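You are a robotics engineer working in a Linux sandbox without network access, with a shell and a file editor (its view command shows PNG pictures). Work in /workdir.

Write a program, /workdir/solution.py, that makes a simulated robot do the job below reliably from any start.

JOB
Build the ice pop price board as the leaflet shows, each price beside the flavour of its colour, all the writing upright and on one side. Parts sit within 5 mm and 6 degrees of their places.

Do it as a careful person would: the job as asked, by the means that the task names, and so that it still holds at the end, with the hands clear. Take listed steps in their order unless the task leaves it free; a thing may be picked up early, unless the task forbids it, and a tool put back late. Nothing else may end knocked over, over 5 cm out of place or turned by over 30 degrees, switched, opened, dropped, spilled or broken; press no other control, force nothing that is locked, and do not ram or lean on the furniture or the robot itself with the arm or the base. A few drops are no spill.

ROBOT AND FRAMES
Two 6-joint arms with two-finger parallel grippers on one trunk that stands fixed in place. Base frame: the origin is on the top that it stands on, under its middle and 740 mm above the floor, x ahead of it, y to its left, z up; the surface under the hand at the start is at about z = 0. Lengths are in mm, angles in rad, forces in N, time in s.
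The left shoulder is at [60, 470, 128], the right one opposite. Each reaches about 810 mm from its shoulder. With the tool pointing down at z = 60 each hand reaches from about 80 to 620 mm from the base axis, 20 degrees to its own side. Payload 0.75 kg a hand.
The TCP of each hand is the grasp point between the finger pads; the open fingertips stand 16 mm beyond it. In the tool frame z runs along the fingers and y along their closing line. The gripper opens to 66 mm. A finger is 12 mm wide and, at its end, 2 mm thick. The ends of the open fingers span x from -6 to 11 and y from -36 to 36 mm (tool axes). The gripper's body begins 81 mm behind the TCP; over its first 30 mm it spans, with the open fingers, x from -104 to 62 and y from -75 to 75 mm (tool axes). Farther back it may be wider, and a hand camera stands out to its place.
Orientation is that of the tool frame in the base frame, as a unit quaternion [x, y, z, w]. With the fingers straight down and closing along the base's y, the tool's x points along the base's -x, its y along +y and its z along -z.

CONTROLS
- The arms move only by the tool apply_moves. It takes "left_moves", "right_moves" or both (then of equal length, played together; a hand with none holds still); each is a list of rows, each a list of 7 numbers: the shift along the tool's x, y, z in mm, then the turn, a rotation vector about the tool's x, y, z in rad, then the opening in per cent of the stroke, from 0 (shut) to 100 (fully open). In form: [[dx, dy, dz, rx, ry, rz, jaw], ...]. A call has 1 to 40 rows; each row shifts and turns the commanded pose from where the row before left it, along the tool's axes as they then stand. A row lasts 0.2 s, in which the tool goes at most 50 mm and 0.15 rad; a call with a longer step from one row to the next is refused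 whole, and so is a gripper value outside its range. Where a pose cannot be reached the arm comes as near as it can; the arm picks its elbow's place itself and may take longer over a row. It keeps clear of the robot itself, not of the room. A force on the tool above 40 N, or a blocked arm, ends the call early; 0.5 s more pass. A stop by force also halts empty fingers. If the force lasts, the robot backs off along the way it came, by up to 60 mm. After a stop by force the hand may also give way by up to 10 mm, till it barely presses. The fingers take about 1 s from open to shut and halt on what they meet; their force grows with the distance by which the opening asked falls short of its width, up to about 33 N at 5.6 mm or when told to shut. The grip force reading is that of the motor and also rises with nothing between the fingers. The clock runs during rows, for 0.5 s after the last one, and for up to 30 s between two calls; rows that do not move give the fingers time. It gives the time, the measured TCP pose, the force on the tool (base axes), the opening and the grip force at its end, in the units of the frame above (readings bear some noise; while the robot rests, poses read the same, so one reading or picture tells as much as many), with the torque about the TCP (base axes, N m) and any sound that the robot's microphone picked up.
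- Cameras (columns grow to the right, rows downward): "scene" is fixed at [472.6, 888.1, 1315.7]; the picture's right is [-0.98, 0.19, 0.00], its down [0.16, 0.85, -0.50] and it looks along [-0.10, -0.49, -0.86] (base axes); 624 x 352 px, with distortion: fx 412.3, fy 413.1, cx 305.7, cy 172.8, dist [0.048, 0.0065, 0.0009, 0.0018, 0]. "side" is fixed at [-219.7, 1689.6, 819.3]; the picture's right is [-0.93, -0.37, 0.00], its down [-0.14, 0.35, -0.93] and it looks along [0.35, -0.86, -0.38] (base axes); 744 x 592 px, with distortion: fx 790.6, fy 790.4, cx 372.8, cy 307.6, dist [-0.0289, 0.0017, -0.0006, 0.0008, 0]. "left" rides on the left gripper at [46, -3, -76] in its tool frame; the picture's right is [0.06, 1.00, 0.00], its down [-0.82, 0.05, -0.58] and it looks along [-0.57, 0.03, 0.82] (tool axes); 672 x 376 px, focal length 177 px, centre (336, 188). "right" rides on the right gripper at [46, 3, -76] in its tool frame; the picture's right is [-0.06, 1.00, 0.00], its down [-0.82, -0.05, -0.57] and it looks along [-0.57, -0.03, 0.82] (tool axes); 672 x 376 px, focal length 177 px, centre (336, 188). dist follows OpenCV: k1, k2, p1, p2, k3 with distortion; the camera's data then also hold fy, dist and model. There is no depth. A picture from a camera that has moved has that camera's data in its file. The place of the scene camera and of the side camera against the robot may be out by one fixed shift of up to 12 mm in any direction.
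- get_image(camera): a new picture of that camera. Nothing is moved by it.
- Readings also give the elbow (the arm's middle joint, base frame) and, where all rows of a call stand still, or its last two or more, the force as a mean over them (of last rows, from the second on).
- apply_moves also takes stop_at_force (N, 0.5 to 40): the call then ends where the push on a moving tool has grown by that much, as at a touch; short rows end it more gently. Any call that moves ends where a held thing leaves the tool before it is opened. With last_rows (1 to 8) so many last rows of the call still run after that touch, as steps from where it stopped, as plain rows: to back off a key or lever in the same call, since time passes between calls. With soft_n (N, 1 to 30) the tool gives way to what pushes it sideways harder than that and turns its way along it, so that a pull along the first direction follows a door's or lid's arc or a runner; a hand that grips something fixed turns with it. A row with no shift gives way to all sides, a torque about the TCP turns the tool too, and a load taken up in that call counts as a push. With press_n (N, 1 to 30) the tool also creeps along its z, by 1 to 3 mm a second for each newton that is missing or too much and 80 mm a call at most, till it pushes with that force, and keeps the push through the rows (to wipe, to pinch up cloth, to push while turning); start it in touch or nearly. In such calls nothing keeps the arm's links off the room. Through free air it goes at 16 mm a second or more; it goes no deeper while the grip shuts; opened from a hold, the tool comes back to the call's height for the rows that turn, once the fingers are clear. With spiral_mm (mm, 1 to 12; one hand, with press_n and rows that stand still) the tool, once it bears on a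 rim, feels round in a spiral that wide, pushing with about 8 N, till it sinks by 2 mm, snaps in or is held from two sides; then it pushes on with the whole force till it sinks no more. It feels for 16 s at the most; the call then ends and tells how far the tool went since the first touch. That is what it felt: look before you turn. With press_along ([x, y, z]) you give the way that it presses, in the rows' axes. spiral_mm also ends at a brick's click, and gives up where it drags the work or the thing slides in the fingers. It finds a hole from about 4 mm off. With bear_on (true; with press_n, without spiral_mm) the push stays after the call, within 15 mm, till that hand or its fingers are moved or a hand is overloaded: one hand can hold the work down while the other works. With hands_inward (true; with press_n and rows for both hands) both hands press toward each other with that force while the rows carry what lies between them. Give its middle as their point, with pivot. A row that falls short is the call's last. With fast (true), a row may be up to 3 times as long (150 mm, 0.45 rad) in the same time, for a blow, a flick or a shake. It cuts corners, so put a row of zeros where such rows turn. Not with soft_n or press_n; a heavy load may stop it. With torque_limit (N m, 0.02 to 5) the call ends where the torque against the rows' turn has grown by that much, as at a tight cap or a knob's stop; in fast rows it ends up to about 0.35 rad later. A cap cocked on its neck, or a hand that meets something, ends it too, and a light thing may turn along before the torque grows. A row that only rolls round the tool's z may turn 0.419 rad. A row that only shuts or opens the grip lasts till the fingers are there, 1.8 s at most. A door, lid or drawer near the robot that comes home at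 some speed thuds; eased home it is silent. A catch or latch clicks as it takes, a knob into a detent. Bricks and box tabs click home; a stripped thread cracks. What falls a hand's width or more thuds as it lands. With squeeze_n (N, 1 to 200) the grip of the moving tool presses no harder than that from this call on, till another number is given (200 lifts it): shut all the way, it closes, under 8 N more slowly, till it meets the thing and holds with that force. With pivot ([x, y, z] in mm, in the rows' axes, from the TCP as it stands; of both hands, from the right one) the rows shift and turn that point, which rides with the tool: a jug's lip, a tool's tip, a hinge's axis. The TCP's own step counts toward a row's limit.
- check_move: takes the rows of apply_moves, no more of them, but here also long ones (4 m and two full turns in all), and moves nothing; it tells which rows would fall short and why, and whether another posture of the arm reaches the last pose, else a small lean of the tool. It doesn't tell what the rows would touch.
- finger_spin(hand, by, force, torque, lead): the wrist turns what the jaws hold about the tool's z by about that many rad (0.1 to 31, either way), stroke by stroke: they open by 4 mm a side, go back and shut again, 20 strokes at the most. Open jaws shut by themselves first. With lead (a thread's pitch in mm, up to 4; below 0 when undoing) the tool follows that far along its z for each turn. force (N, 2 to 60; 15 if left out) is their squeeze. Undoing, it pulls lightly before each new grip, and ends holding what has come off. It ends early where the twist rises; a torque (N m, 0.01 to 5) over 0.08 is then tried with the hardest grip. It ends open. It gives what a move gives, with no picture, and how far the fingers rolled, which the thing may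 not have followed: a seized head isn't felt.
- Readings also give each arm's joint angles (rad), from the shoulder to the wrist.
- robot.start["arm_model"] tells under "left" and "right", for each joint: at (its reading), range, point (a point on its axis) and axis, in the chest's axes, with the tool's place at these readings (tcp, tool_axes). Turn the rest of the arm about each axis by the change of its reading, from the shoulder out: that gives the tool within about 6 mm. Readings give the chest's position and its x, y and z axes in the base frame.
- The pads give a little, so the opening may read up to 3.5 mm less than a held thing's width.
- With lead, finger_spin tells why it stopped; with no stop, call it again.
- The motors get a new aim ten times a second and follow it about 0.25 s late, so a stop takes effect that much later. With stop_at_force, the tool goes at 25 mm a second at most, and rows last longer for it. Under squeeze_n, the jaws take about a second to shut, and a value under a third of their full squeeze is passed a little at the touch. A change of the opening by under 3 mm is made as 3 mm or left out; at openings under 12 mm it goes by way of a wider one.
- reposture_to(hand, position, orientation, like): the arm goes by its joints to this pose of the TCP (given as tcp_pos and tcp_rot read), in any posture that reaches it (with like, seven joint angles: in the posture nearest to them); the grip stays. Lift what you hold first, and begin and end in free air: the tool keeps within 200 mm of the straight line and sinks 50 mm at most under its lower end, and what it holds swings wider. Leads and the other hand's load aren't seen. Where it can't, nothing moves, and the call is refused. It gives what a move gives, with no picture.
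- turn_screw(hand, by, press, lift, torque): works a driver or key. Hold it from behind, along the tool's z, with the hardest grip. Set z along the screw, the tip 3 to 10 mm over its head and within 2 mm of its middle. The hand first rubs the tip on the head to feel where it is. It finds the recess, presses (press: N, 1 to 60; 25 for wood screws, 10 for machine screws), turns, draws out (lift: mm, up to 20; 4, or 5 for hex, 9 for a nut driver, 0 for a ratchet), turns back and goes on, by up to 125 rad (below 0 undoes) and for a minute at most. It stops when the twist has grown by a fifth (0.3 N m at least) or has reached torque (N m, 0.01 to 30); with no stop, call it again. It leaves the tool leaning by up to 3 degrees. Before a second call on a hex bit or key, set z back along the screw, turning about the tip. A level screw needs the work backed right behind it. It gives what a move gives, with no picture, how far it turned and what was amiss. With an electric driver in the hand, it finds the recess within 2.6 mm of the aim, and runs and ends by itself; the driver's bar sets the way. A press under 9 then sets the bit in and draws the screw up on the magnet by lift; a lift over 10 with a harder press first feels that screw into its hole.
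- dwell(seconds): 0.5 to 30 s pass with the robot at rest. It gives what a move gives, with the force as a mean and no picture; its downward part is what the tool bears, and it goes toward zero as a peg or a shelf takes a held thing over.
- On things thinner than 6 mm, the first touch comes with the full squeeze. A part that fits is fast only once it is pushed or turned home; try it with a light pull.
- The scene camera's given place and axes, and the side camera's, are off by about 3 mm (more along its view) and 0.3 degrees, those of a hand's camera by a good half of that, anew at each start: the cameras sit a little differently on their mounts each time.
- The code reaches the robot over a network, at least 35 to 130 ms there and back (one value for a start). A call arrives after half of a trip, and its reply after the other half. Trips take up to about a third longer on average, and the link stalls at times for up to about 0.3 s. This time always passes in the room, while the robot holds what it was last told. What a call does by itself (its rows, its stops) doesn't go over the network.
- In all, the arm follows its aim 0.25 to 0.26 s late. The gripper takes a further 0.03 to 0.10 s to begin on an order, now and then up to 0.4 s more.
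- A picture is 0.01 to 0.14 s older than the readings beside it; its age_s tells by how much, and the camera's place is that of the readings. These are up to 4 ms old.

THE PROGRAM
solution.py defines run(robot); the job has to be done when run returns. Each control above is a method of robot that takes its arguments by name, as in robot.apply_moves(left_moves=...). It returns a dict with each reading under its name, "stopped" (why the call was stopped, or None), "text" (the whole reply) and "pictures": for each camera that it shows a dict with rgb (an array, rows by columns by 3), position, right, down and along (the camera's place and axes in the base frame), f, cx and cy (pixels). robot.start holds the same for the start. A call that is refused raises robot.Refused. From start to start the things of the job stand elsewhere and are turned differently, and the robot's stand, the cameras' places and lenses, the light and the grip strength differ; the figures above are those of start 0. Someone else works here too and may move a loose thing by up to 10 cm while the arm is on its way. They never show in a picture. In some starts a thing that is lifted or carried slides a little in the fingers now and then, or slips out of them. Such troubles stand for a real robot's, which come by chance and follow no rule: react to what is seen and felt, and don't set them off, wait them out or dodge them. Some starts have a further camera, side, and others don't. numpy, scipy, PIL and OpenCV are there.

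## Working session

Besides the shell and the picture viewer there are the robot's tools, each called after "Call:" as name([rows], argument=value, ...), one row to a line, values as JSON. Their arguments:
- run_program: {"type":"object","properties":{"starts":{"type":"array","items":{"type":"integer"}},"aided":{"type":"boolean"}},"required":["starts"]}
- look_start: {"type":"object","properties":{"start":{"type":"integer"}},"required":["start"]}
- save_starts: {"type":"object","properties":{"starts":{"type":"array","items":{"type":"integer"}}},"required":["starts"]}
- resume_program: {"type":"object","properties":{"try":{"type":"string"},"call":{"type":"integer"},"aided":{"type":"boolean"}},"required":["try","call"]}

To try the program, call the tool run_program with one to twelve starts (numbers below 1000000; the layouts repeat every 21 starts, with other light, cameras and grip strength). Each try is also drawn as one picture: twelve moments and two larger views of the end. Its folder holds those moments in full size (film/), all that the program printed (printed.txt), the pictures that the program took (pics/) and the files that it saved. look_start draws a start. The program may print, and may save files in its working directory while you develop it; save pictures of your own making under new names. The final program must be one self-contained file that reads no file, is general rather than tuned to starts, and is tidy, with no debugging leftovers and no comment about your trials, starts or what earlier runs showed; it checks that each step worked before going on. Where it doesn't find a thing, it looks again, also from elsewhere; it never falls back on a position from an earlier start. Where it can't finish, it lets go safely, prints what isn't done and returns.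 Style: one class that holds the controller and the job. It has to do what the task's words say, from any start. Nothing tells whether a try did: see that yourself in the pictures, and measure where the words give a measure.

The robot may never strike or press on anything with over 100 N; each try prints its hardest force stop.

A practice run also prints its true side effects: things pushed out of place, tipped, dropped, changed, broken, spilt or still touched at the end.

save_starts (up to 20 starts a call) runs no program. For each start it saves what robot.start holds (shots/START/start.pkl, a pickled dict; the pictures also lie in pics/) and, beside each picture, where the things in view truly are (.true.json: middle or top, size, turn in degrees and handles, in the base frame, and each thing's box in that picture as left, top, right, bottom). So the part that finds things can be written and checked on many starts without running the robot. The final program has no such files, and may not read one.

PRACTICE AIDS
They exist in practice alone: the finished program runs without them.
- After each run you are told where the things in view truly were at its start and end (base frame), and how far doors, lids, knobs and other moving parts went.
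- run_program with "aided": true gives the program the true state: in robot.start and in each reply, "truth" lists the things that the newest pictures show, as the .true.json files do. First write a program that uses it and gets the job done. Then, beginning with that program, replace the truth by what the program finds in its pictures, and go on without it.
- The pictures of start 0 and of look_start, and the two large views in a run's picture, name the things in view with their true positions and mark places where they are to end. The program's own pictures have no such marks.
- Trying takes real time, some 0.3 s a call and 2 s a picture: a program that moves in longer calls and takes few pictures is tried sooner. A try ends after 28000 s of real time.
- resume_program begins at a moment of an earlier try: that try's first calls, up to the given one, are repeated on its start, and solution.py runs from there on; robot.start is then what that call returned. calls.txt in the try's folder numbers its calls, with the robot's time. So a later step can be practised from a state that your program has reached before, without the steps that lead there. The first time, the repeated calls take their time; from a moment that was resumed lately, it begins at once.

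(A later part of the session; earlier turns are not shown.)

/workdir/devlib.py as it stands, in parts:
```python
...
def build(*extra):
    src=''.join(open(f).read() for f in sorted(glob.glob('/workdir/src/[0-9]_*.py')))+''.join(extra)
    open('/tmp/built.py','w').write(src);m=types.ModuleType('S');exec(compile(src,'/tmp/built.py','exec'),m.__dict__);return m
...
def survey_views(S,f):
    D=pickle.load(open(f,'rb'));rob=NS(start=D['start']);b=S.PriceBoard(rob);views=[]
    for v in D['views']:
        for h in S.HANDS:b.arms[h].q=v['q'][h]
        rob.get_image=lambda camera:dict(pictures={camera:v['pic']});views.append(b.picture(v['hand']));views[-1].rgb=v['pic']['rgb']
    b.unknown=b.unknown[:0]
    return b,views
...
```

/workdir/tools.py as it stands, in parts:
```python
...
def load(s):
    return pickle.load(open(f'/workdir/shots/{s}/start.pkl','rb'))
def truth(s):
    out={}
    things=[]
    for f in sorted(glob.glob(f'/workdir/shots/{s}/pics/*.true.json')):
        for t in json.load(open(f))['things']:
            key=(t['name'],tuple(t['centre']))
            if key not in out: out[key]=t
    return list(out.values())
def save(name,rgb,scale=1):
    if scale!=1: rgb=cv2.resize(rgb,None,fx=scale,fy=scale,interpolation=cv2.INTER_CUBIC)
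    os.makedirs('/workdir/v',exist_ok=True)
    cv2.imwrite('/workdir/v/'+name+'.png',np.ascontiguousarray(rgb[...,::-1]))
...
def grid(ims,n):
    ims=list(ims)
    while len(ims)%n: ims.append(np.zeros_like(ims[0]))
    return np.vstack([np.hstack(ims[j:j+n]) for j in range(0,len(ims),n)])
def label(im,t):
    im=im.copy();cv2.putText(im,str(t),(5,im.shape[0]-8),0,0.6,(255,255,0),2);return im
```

```bash
cd /workdir && cat src/5_seeing.py; cat devlib.py; cat b3.py; cat src/collect.py
```

```text
    # ------------------------------------------------------------ the filter

    def add_thing(self, name, kind, colour):
        size = len(self.covariance)
        self.covariance = block_diag(self.covariance, np.eye(6))
        thing = SimpleNamespace(name=name, kind=kind, colour=colour, pose=None, holder=None, slots=size + np.arange(6))
        self.things.append(thing)
        return thing

    def believe(self, thing, pose, doubt):
        """Starts the thing's estimate anew at this pose, with this covariance."""
        thing.pose = pose
        self.covariance[thing.slots] = self.covariance[:, thing.slots] = 0
        self.loosen(thing, doubt)

    def loosen(self, thing, doubt):
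        self.covariance[np.ix_(thing.slots, thing.slots)] += doubt

    def drift(self, hand, q):
        """The farther the arm comes, the less is known of the part of its error that changes."""
        arm = self.arms[hand]
        kept, slop = np.exp(-effort(q - arm.slop_at) / 250), arm.slots[SLOP]
        arm.errors[SLOP] *= kept
        self.covariance[slop] *= kept
        self.covariance[:, slop] *= kept
        self.covariance[slop, slop] += (1 - kept ** 2) * ARM_SIGMA[SLOP] ** 2
        arm.slop_at = q

    def camera(self, view, errors=None):
        errors = self.arms[view.hand].errors if errors is None else errors
        tool = true_links(view.hand, view.q[view.hand], errors)[2]
        return tool @ self.arms[view.hand].mount @ from_twist(errors[..., MOUNT])

    def expected(self, view, thing):
        """The thing's pose in the camera's frame, and how its twist depends on the filter's state."""
        def relative(errors):
            carrier = true_links(thing.holder, view.q[thing.holder], errors[thing.holder])[2] if thing.holder else np.eye(4)
            return inv(self.camera(view, errors[view.hand])) @ carrier @ thing.pose

        now = {hand: arm.errors for hand, arm in self.arms.items()}
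        pose, slopes = relative(now), np.zeros((6, len(self.covariance)))
        slopes[:, thing.slots] = np.eye(6)
        for hand in {view.hand, thing.holder} - {None}:
            nudged = relative({**now, hand: now[hand] + 1e-5 * np.eye(len(ARM_SIGMA))})
            slopes[:, self.arms[hand].slots] = twist(inv(pose) @ nudged).T / 1e-5
        return pose, slopes

    def scenery(self, view, without=None):
        """All known solids but one thing's, in the camera's frame."""
        solids = [ROBOT_STAND] + [self.body(hand, view.q[hand], view.gap[hand] + 2) for hand in HANDS]
        solids += [moved(self.pose(thing), BULK[thing.kind]) for thing in self.things
                   if thing.pose is not None and thing is not without]
        return moved(inv(self.camera(view)), np.concatenate(solids))

    def match(self, view, thing, doubt=0):
        """Fits the thing to the view, within what is known of it and some further doubt."""
        self.drift(view.hand, view.q[view.hand])
        relative, slopes = self.expected(view, thing)
        prior = slopes @ self.covariance @ slopes.T + MODEL_DOUBT + doubt
        fit = fit_edges(view, relative, thing, prior, self.scenery(view, thing), self.random)
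        if fit is None or fit.size < 6:
            return None
        fit.slopes, fit.prior = slopes, prior
        fit.good = fit.support > 0.6 and fit.change @ np.linalg.solve(prior, fit.change) < 30
        return fit

    def accept(self, fit):
        gain = self.covariance @ fit.slopes.T @ inv(fit.prior)
        self.covariance -= gain @ (fit.prior - inv(inv(fit.prior) + fit.information)) @ gain.T
        self.covariance = (self.covariance + self.covariance.T) / 2
        change = gain @ fit.change
        for arm in self.arms.values():
            arm.errors += change[arm.slots]
        for thing in self.things:
            if thing.pose is not None:
                thing.pose = thing.pose @ from_twist(change[thing.slots])

    def absorb(self, views, thing):
        """Updates the filter from each view in which the thing shows as expected; gives the share of those."""
        good = seen = 0
        for view in views:
            fit = self.match(view, thing)
            if fit:
                seen += 1
                if fit.good:
                    good += 1
                    self.accept(fit)
        return good / max(seen, 1)

    # ------------------------------------------------------------ finding things

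    def picture(self, hand):
        picture, arm = self.robot.get_image(camera=hand)["pictures"][hand], self.arms[hand]
        arm.q = joint_angles(hand, read_camera(picture) @ inv(arm.mount))
        table = table_colour(picture["rgb"], arm.tint)
        arm.tint = table / table[1] if arm.tint is None else arm.tint
        return SimpleNamespace(
            hand=hand, q={name: self.arms[name].q for name in HANDS}, gap={name: self.arms[name].gap for name in HANDS},
            image=((picture["rgb"] / 255) ** 2.2).astype(np.float32), colours=colour_maps(picture["rgb"], table), votes={},
            focal=picture["f"], centre=np.array([picture["cx"], picture["cy"]]) - 0.5)

    def candidates(self, views, thing, rests, area):
        for view in views:
            self.drift(view.hand, view.q[view.hand])
            view.camera = self.camera(view)
        return likely_poses(views, thing, rests, area, self.obstacles(without=[thing]), self.random)

    def detect(self, views, thing, rests=(np.eye(4),), area=TABLE_AREA):
        """Seeks the thing by its colour in these views and takes the pose that its edges bear out best."""
        best, best_score, nearest = None, 0.62, []
        for pose in self.candidates(views, thing, rests, area):
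            self.believe(thing, pose, doubt_of((4, 4, 0.05), (0.001, 0.001, 0.06), np.eye(4) @ frame(turn=-twist(pose)[3:])))
            views = sorted(views, key=lambda view: norm(view.camera[:3, 3] - pose[:3, 3]))
            fits = list(islice(filter(None, (self.match(view, thing) for view in views)), 5))
            score = sum(fit.support * fit.size for fit in fits) / (sum(fit.size for fit in fits) + 4)
            if score > best_score:
                best, best_score, nearest = pose, score, views
            if best_score > 0.85:
                break
        thing.pose = best
        if best is not None:
            self.believe(thing, best, doubt_of((4, 4, 0.05), (0.001, 0.001, 0.06), frame(turn=-twist(best)[3:])))
            self.absorb(nearest, thing)
        return best is not None

    def calibrate(self, views):
        """Finds the foot, and from its edges in all the views the arms' errors."""
        foot, start = self.foot, self.covariance.copy()
        for first in views:
            for arm in self.arms.values():
                arm.errors[:] = 0
            for pose in self.candidates([first], foot, [np.eye(4)], TABLE_AREA)[:1]:
                foot.pose = pose
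                for _ in range(2):
                    self.covariance = start.copy()
                    self.believe(foot, foot.pose, doubt_of((20, 20, 0.05), (0.001, 0.001, 0.08)))
                    shares = [self.absorb([view for view in [first] + views if view.hand == hand], foot)
                              for hand in (first.hand, OTHER[first.hand])]
                if min(shares) > 0.75:
                    self.turn_foot(views)
                    return True
            self.covariance = start.copy()
        foot.pose = None
        return False

    def turn_foot(self, views):
        """Turns the foot's frame so that its middle socket lies where the views show a hole."""
        spots = moved(self.foot.pose, np.array([(SOCKETS[1], 0, FOOT_TOP), (-SOCKETS[1], 0, FOOT_TOP)]))
        darker = 0
        for view in views:
            points = moved(inv(self.camera(view)), spots)
            if in_picture(view, points).all() and (cast(self.scenery(view), points)[0] > 0.98).all():
                darker += np.diff(np.log(sample(view.image, to_pixels(view, points)[None])[0].sum(1) + 0.01))[0]
        if darker < 0:
            self.believe(self.foot, self.foot.pose @ HALF_TURN, STANDING_DOUBT)
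            self.absorb(views, self.foot)

    def take_stock(self, views):
        """Seeks all that has not been found yet in these views."""
        if self.foot.pose is None and not self.calibrate(views):
            return
        if self.block.pose is None and self.detect(views, self.block):
            for post, x in zip(self.posts, (-70, 0, 70)):
                self.believe(post, self.block.pose @ frame((x, 0, BLOCK_TOP)), SOCKET_DOUBT + doubt_of(1, 0))
                self.absorb(views, post)
        if self.leaflet.pose is None:
            for pose in self.candidates(views, self.leaflet, [np.eye(4)], TABLE_AREA)[:1]:
                self.believe(self.leaflet, pose, STANDING_DOUBT)
        for thing in [self.headboard] + self.slats + self.tiles:
            if thing.pose is None:
                self.detect(views, thing)

import types,glob,pickle,numpy as np,cv2
from tools import *
np.set_printoptions(precision=2,suppress=True,linewidth=200)
def build(*extra):
    src=''.join(open(f).read() for f in sorted(glob.glob('/workdir/src/[0-9]_*.py')))+''.join(extra)
    open('/tmp/built.py','w').write(src);m=types.ModuleType('S');exec(compile(src,'/tmp/built.py','exec'),m.__dict__);return m
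COL=dict(coconut='white',strawberry='pink',mango='yellow',chocolate='brown',lime='green')
def true_things(S,start):
    out=[]
    for t in truth(start%21):
        n=t['name'];k=next((k for k in('foot','block','post','headboard','slat','tile','leaflet') if k in n),None)
        if not k: continue
        c=dict(foot='foot',block='block',post='post',headboard='blue',leaflet='white').get(k) or COL.get(n.split()[0],n.split()[0])
        out.append((k,c,S.frame([*t['centre'][:2],t['foot_top_z'][0]+(30 if k=='post' else 0)],np.radians(t['yaw'])*S.Z)))
    return out
def overlay(rgb,fits,k=2):
    im=cv2.resize(rgb,None,fx=k,fy=k,interpolation=cv2.INTER_CUBIC)
    for f in fits:
        for u,m,o in zip(f.edges.pixels,f.matched,f.edges.outline):
            cv2.circle(im,tuple(np.rint(((u+.5)*k-.5)*16).astype(int)),14,((0,255,255) if f.good else (255,160,0)) if m else (255,0,0) if o else (128,0,255),-1,cv2.LINE_AA,4)
    return im
NS=types.SimpleNamespace
def survey_views(S,f):
    D=pickle.load(open(f,'rb'));rob=NS(start=D['start']);b=S.PriceBoard(rob);views=[]
    for v in D['views']:
        for h in S.HANDS:b.arms[h].q=v['q'][h]
        rob.get_image=lambda camera:dict(pictures={camera:v['pic']});views.append(b.picture(v['hand']));views[-1].rgb=v['pic']['rgb']
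    b.unknown=b.unknown[:0]
    return b,views
def errors(S,b,st,sym=True):
    out={};T=true_things(S,st)
    for t in b.things:
        c=[P for k,c,P in T if k==t.kind and (k not in('slat','tile') or c==t.colour)]
        if t.pose is None: out[t.name]=None
        elif c:
            e=min((S.twist(S.inv(P)@t.pose@F) for P in c for F in([np.eye(4),S.HALF_TURN] if t.kind not in('foot','leaflet') and (sym or t.kind in('post','block')) else [np.eye(4)])),key=lambda e:S.norm(e[:3])+100*S.norm(e[3:]));out[t.name]=np.r_[e[:3],np.degrees(e[3:])]
    return out
from devlib import *
import time,sys
S=build();faces=[]
for f in sorted(glob.glob('runs/005_*/log.pkl')):
    st=int(f.split('start')[1].split('/')[0])
    if sys.argv[1:] and str(st) not in sys.argv[1:]:continue
    b,views=survey_views(S,f);t0=time.time();b.take_stock(views);E=errors(S,b,st)
    print(st,'%.0fs'%(time.time()-t0),'missing',[k for k,v in E.items() if v is None],'off',{k:v[[0,1,5]].round(1).tolist() for k,v in E.items() if v is not None and(abs(v[:3]).max()>2.5 or abs(v[3:]).max()>2)},'leaflet',None if b.leaflet.pose is None else S.twist(b.leaflet.pose)[[0,1,5]])
    for t in b.slats+b.tiles+[b.headboard]:
        if t.pose is None:continue
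        P=[P for k,c,P in true_things(S,st) if k==t.kind and c==t.colour][0];sg=np.sign(P[:3,1]@t.pose[:3,1])
        for v in views:
            for side in(-1,1):
                fc,q=S.face_picture(v,S.inv(b.camera(v))@t.pose,t.kind,side,b.scenery(v,t))
                if q:faces.append((t.kind,t.colour,side*sg<0,q,S.ink(fc),fc))
pickle.dump(faces,open('faces.pkl','wb'))
for c in S.ROWS+('blue',):
    for lo,hi in((.2,.3),(.3,9)):
        print(c,lo,*[(lambda a:(len(a),np.percentile(a,[0,5,50,95,100]).round(3).tolist()) if a else 0)([f[4] for f in faces if f[1]==c and f[2]==tx and lo<f[3]<hi]) for tx in(0,1)])
    def check_loads(self, stopped): pass

import pickle, time
def run(robot):
    b = PriceBoard(robot); views = []; log = []
    for h in HANDS: b.synchronise(h)
    for h in HANDS: b.park(h)
    def shot(h, tag):
        p = robot.get_image(camera=h)["pictures"][h]
        views.append(dict(hand=h, tag=tag, pic=dict(p), q={k: a.q.copy() for k, a in b.arms.items()}, gap={k: a.gap for k, a in b.arms.items()}))
    for h in HANDS:
        for i, s in enumerate(SURVEY):
            M = stand_pose(h, *s); t0 = time.process_time()
            b.travel(h, M); shot(h, 's%d' % i)
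            if i in (0, 3, 6):
                for k in range(5):
                    log.append((h, i, k, twist(inv(M) @ b.tool(h)), b.arms[h].lag.copy()))
                    if k < 4: b.follow(h, [b.joints(h, M)], slack=0.0003)
                for d in ((0, 0, -12), (1.5, 0, 0), (0, -1.5, 0), (0, 0, -8), (0, 0, -8)):
                    M = frame(d) @ M; b.glide(h, M); log.append((h, i, d, twist(inv(M) @ b.tool(h)), b.arms[h].lag.copy()))
        b.park(h)
    pickle.dump(dict(views=views, log=log, start={k: v for k, v in robot.start.items()}), open('log.pkl', 'wb'))
```

View /workdir/start0/pics/000_side.png

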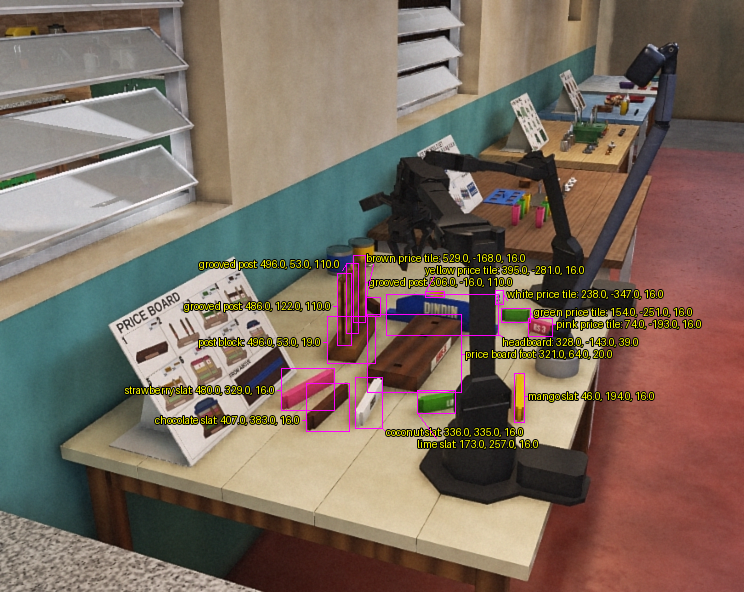

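View /workdir/v/plan.png

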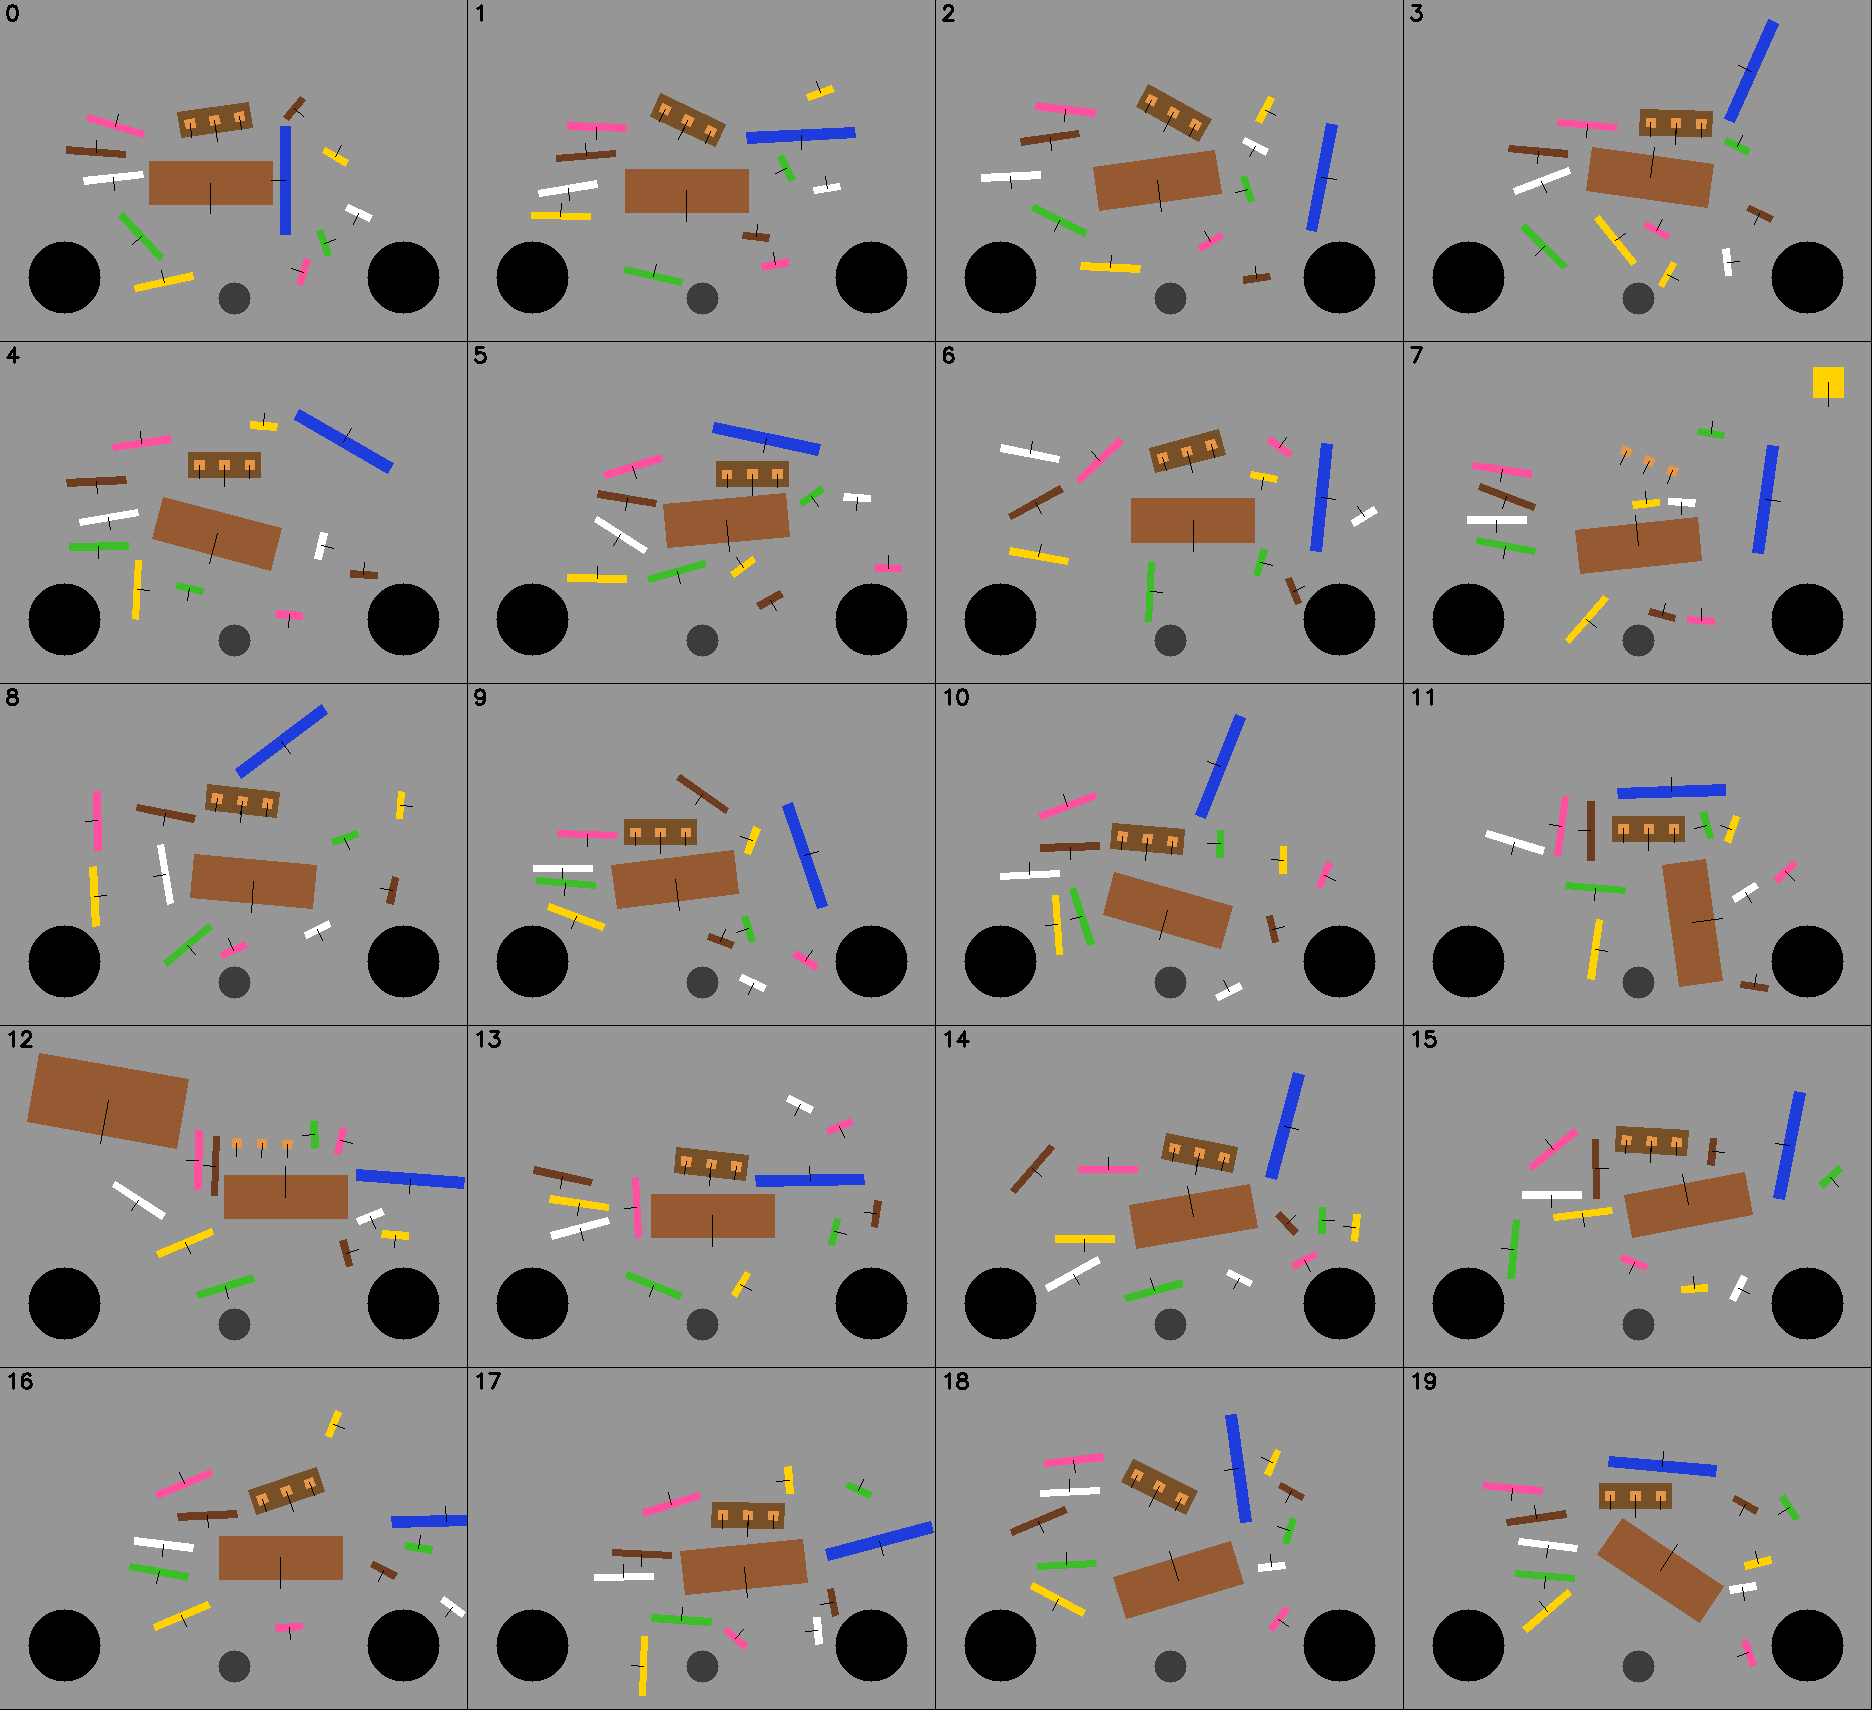

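```bash
cd /workdir && cat tools.py mock.py; python -c "
from tools import *
for s in range(20):
    print(s,[ (t['name'],[round(c) for c in t['centre'][:2]],round(t['yaw'])) for t in truth(s) if any(k in t['name'] for k in('leaflet','tin','foot','block','headboard'))])
"
```

```text
import pickle, json, numpy as np, cv2, glob, os
def load(s):
    return pickle.load(open(f'/workdir/shots/{s}/start.pkl','rb'))
def truth(s):
    out={}
    things=[]
    for f in sorted(glob.glob(f'/workdir/shots/{s}/pics/*.true.json')):
        for t in json.load(open(f))['things']:
            key=(t['name'],tuple(t['centre']))
            if key not in out: out[key]=t
    return list(out.values())
def save(name,rgb,scale=1):
    if scale!=1: rgb=cv2.resize(rgb,None,fx=scale,fy=scale,interpolation=cv2.INTER_CUBIC)
    os.makedirs('/workdir/v',exist_ok=True)
    cv2.imwrite('/workdir/v/'+name+'.png',np.ascontiguousarray(rgb[...,::-1]))
def project(p,X):
    X=np.atleast_2d(np.asarray(X,float))-np.asarray(p['position'])
    z=X@np.asarray(p['along']);x=X@np.asarray(p['right'])/z;y=X@np.asarray(p['down'])/z
    if 'dist' in p:
        k1,k2,p1,p2,k3=p['dist'];r2=x*x+y*y;g=1+k1*r2+k2*r2**2+k3*r2**3
        x,y=x*g+2*p1*x*y+p2*(r2+2*x*x),y*g+p1*(r2+2*y*y)+2*p2*x*y
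    return np.stack([p['cx']+p['f']*x,p['cy']+p.get('fy',p['f'])*y],-1)
def grid(ims,n):
    ims=list(ims)
    while len(ims)%n: ims.append(np.zeros_like(ims[0]))
    return np.vstack([np.hstack(ims[j:j+n]) for j in range(0,len(ims),n)])
def label(im,t):
    im=im.copy();cv2.putText(im,str(t),(5,im.shape[0]-8),0,0.6,(255,255,0),2);return im
"""Kinematic stand-in for the robot: no pictures, dead band in the joints."""
import pickle, numpy as np
class Mock:
    class Refused(Exception): pass
    def __init__(s, S, start=0):
        s.S=S; s.start=pickle.load(open(f'/workdir/shots/{start}/start.pkl','rb'));s.t=0;s.calls=0
        s.q={h:np.delete(s.start[h+'_joint angles'],2)*S.JOINT_SIGNS[h] for h in S.HANDS};s.cmd={h:S.link_poses(h,s.q[h])[2] for h in S.HANDS};s.gap={h:66. for h in S.HANDS}
    def reply(s):
        r=dict(stopped=None,time=s.t,heard=None)
        for h in s.q:
            r[h+'_joint angles']=np.insert(s.q[h]*s.S.JOINT_SIGNS[h],2,0);r[h+'_tcp_pos']=s.S.link_poses(h,s.q[h])[2][:3,3];r[h+'_finger_gap']=s.gap[h]
        return r
    def reposture_to(s,**k): return s.reply()
    def apply_moves(s,**k):
        S=s.S;s.calls+=1
        for h in S.HANDS:
            for row in k.get(h+'_moves',[]):
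                assert np.linalg.norm(row[:3])<=50 and np.linalg.norm(row[3:6])<=.15,row
                s.cmd[h]=s.cmd[h]@S.from_twist(np.array(row[:6]));a=S.joint_angles(h,s.cmd[h]);d=np.array([6,9,8,7,2,7])/1000
                s.q[h]=np.clip(s.q[h],a-d,a+d);s.t+=.2;s.gap[h]=row[6]*.66
        s.t+=.6
        return s.reply()
    def get_image(s,camera): s.t+=.15;return dict(pictures={camera:s.start['pictures'][camera]})
0 [('price board foot', [321, 64], -90), ('headboard', [328, -143], 180), ('post block', [496, 53], -82)]
1 [('price board foot', [300, 42], -90), ('headboard', [454, -275], -87), ('post block', [496, 39], -115)]
2 [('price board foot', [328, 35], -82), ('headboard', [338, -422], -11), ('post block', [517, -10], -119)]
3 [('price board foot', [337, -34], 82), ('headboard', [632, -315], 156), ('post block', [488, -106], -91)]
4 [('price board foot', [297, 47], -105), ('headboard', [554, -305], 60), ('post block', [488, 26], -90)]
5 [('price board foot', [334, -68], -85), ('headboard', [561, -178], -102), ('post block', [463, -140], -90)]
6 [('price board foot', [334, -64], -90), ('headboard', [398, -421], -6), ('post block', [526, -48], -75)]
7 [('price board foot', [264, -2], 96), ('headboard', [393, -355], -8), ('yellow enamel tin', [718, -530], -90)]
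8 [('price board foot', [281, -55], -95), ('headboard', [670, -132], -53), ('post block', [505, -23], -96)]
9 [('price board foot', [286, 74], -83), ('headboard', [353, -286], 19), ('post block', [418, 115], -90)]
10 [('price board foot', [201, 6], -106), ('headboard', [600, -140], 158), ('post block', [400, 62], -95)]
11 [('price board foot', [167, -151], 8), ('headboard', [531, -94], 92), ('post block', [428, -30], -90)]
12 [('price board foot', [354, -144], 90), ('headboard', [405, -490], -94), ('price board leaflet', [622, 349], -100)]
13 [('price board foot', [303, -30], -90), ('headboard', [401, -300], 91), ('post block', [447, -26], -96)]
14 [('price board foot', [301, -64], 100), ('headboard', [552, -319], -15), ('post block', [477, -82], -101)]
15 [('price board foot', [333, -141], 101), ('headboard', [497, -421], 169), ('post block', [510, -38], -93)]
16 [('price board foot', [303, -130], -90), ('headboard', [404, -589], 91), ('post block', [488, -145], -71)]
17 [('price board foot', [277, -117], -84), ('headboard', [349, -493], -75), ('post block', [421, -128], -91)]
18 [('price board foot', [240, -24], 107), ('headboard', [551, -191], -172), ('post block', [500, 29], -117)]
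19 [('price board foot', [268, -63], 56), ('headboard', [557, -68], 85), ('post block', [475, 7], -90)]
```

```bash
cd /workdir && python -c "
from tools import *
ims=[label(load(s)['pictures']['scene']['rgb'][:, :],s) for s in (0,2,3,5,6,7,9,10,11,12,16,19)]
ims=[cv2.resize(i,(624,352)) for i in ims]
save('g',grid(ims,3))
print([t for t in truth(12) if 'leaflet' in t['name']])
"
```

```text
[{'name': 'price board leaflet', 'centre': [622.0, 349.0, 133.0], 'size': [420.0, 193.0, 265.0], 'yaw': -100.0, 'tilt': 0, 'foot_top_z': [0.0, 265.0], 'box': [149, 190, 367, 344]}]
```

View /workdir/v/g.png

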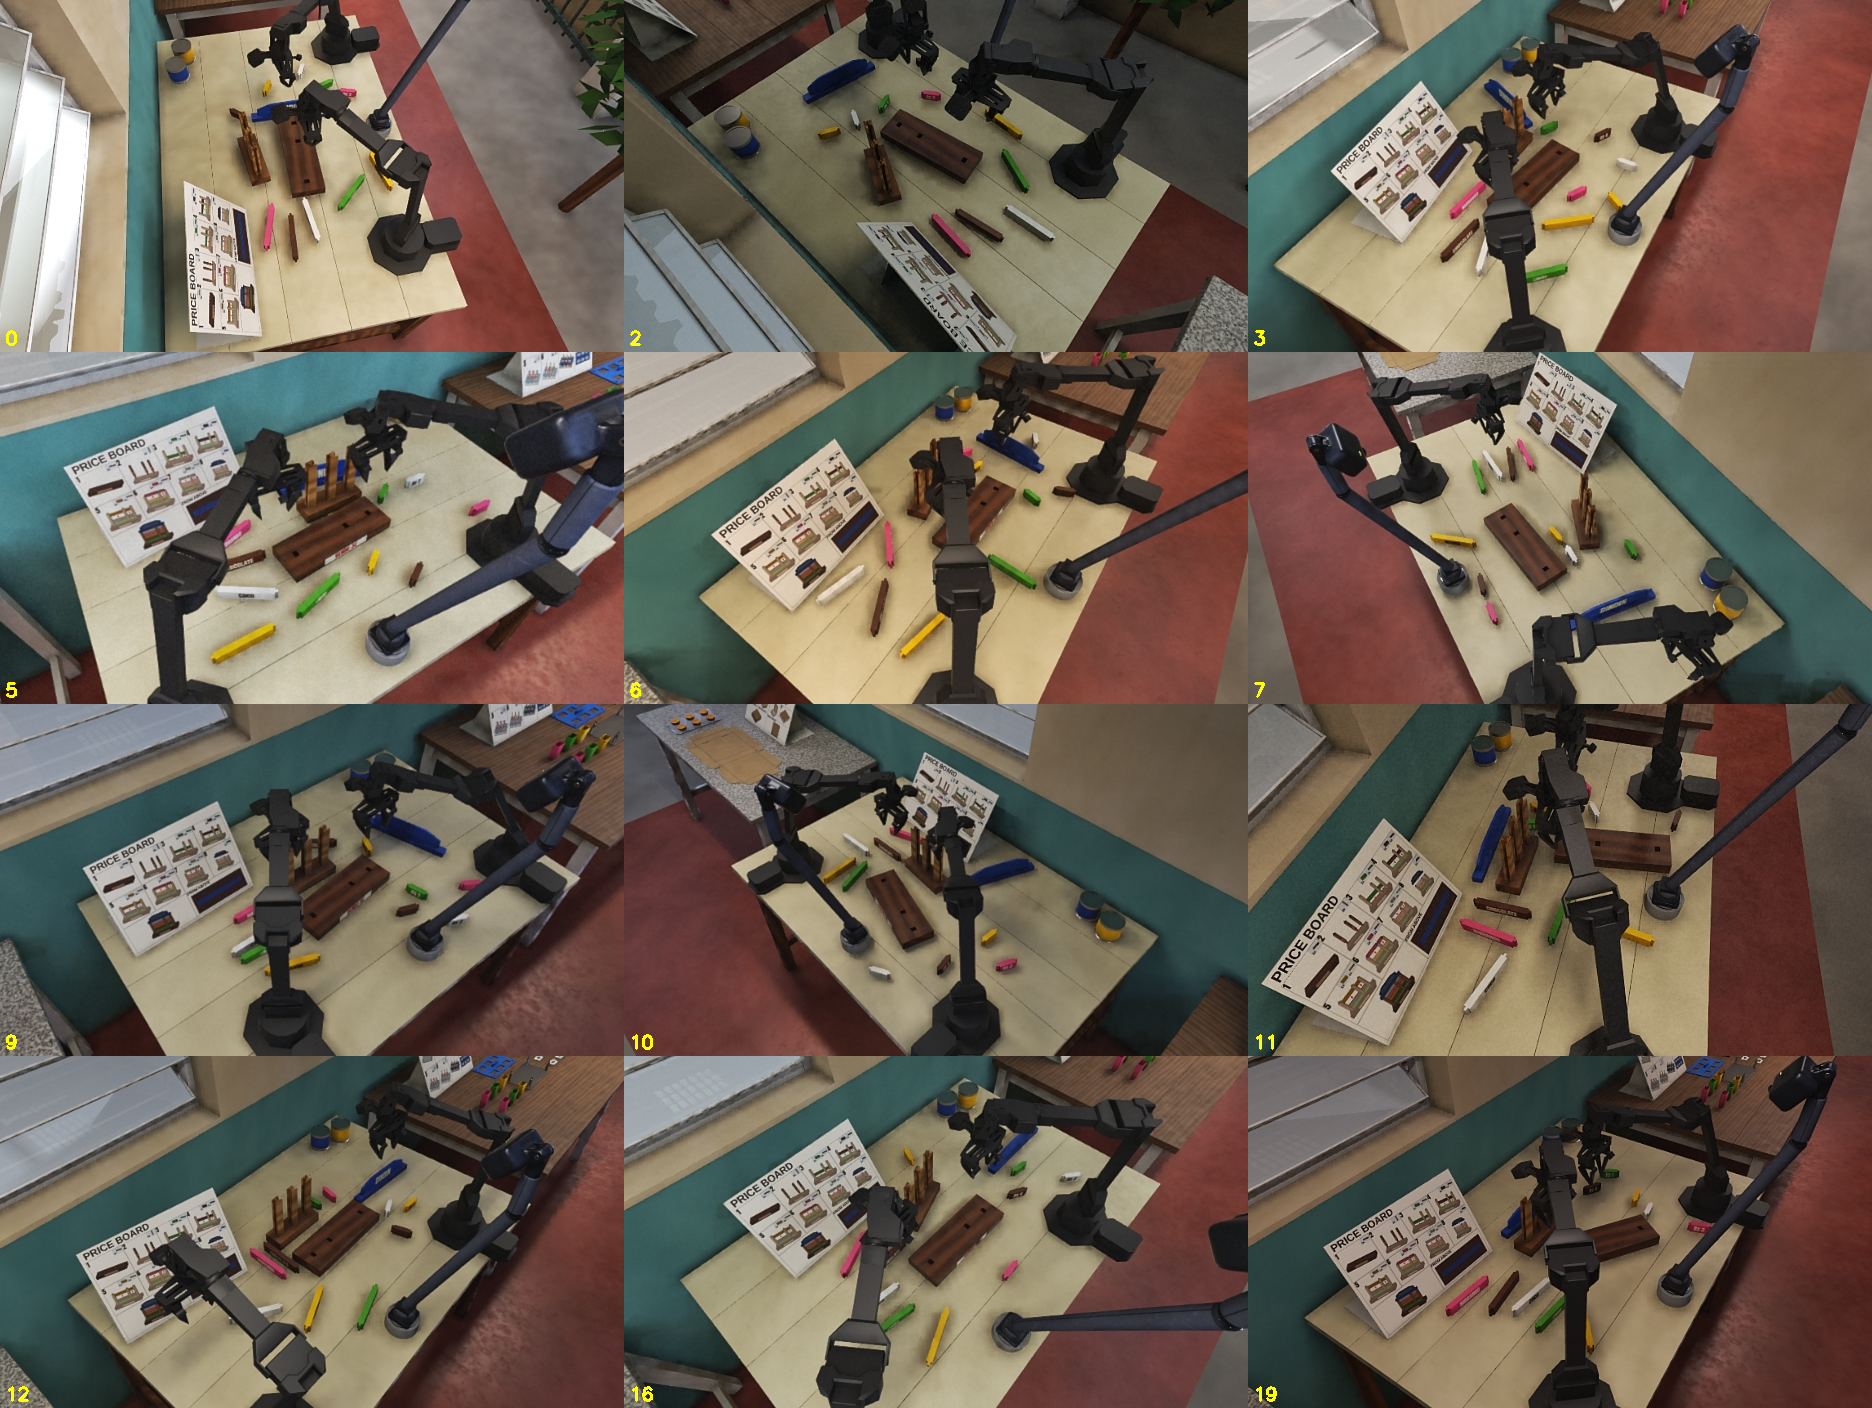

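```bash
cd /workdir && cat > b4.py <<'E'
from devlib import *
import sys
S=build();st=int(sys.argv[1]);col=sys.argv[2];idx=[int(i) for i in sys.argv[3].split(',')]
b,views=survey_views(S,f'runs/005_start{st}/log.pkl')
ims=[]
for i in idx:
    v=views[i];m=v.colours[col]>0;o=v.rgb.copy();o[m]=(255,0,255);ims+=[label(v.rgb,i),o]
save('g',grid(ims,2))
E
python b4.py 9 white 2,3,7,9
```

```text
(no output)
```

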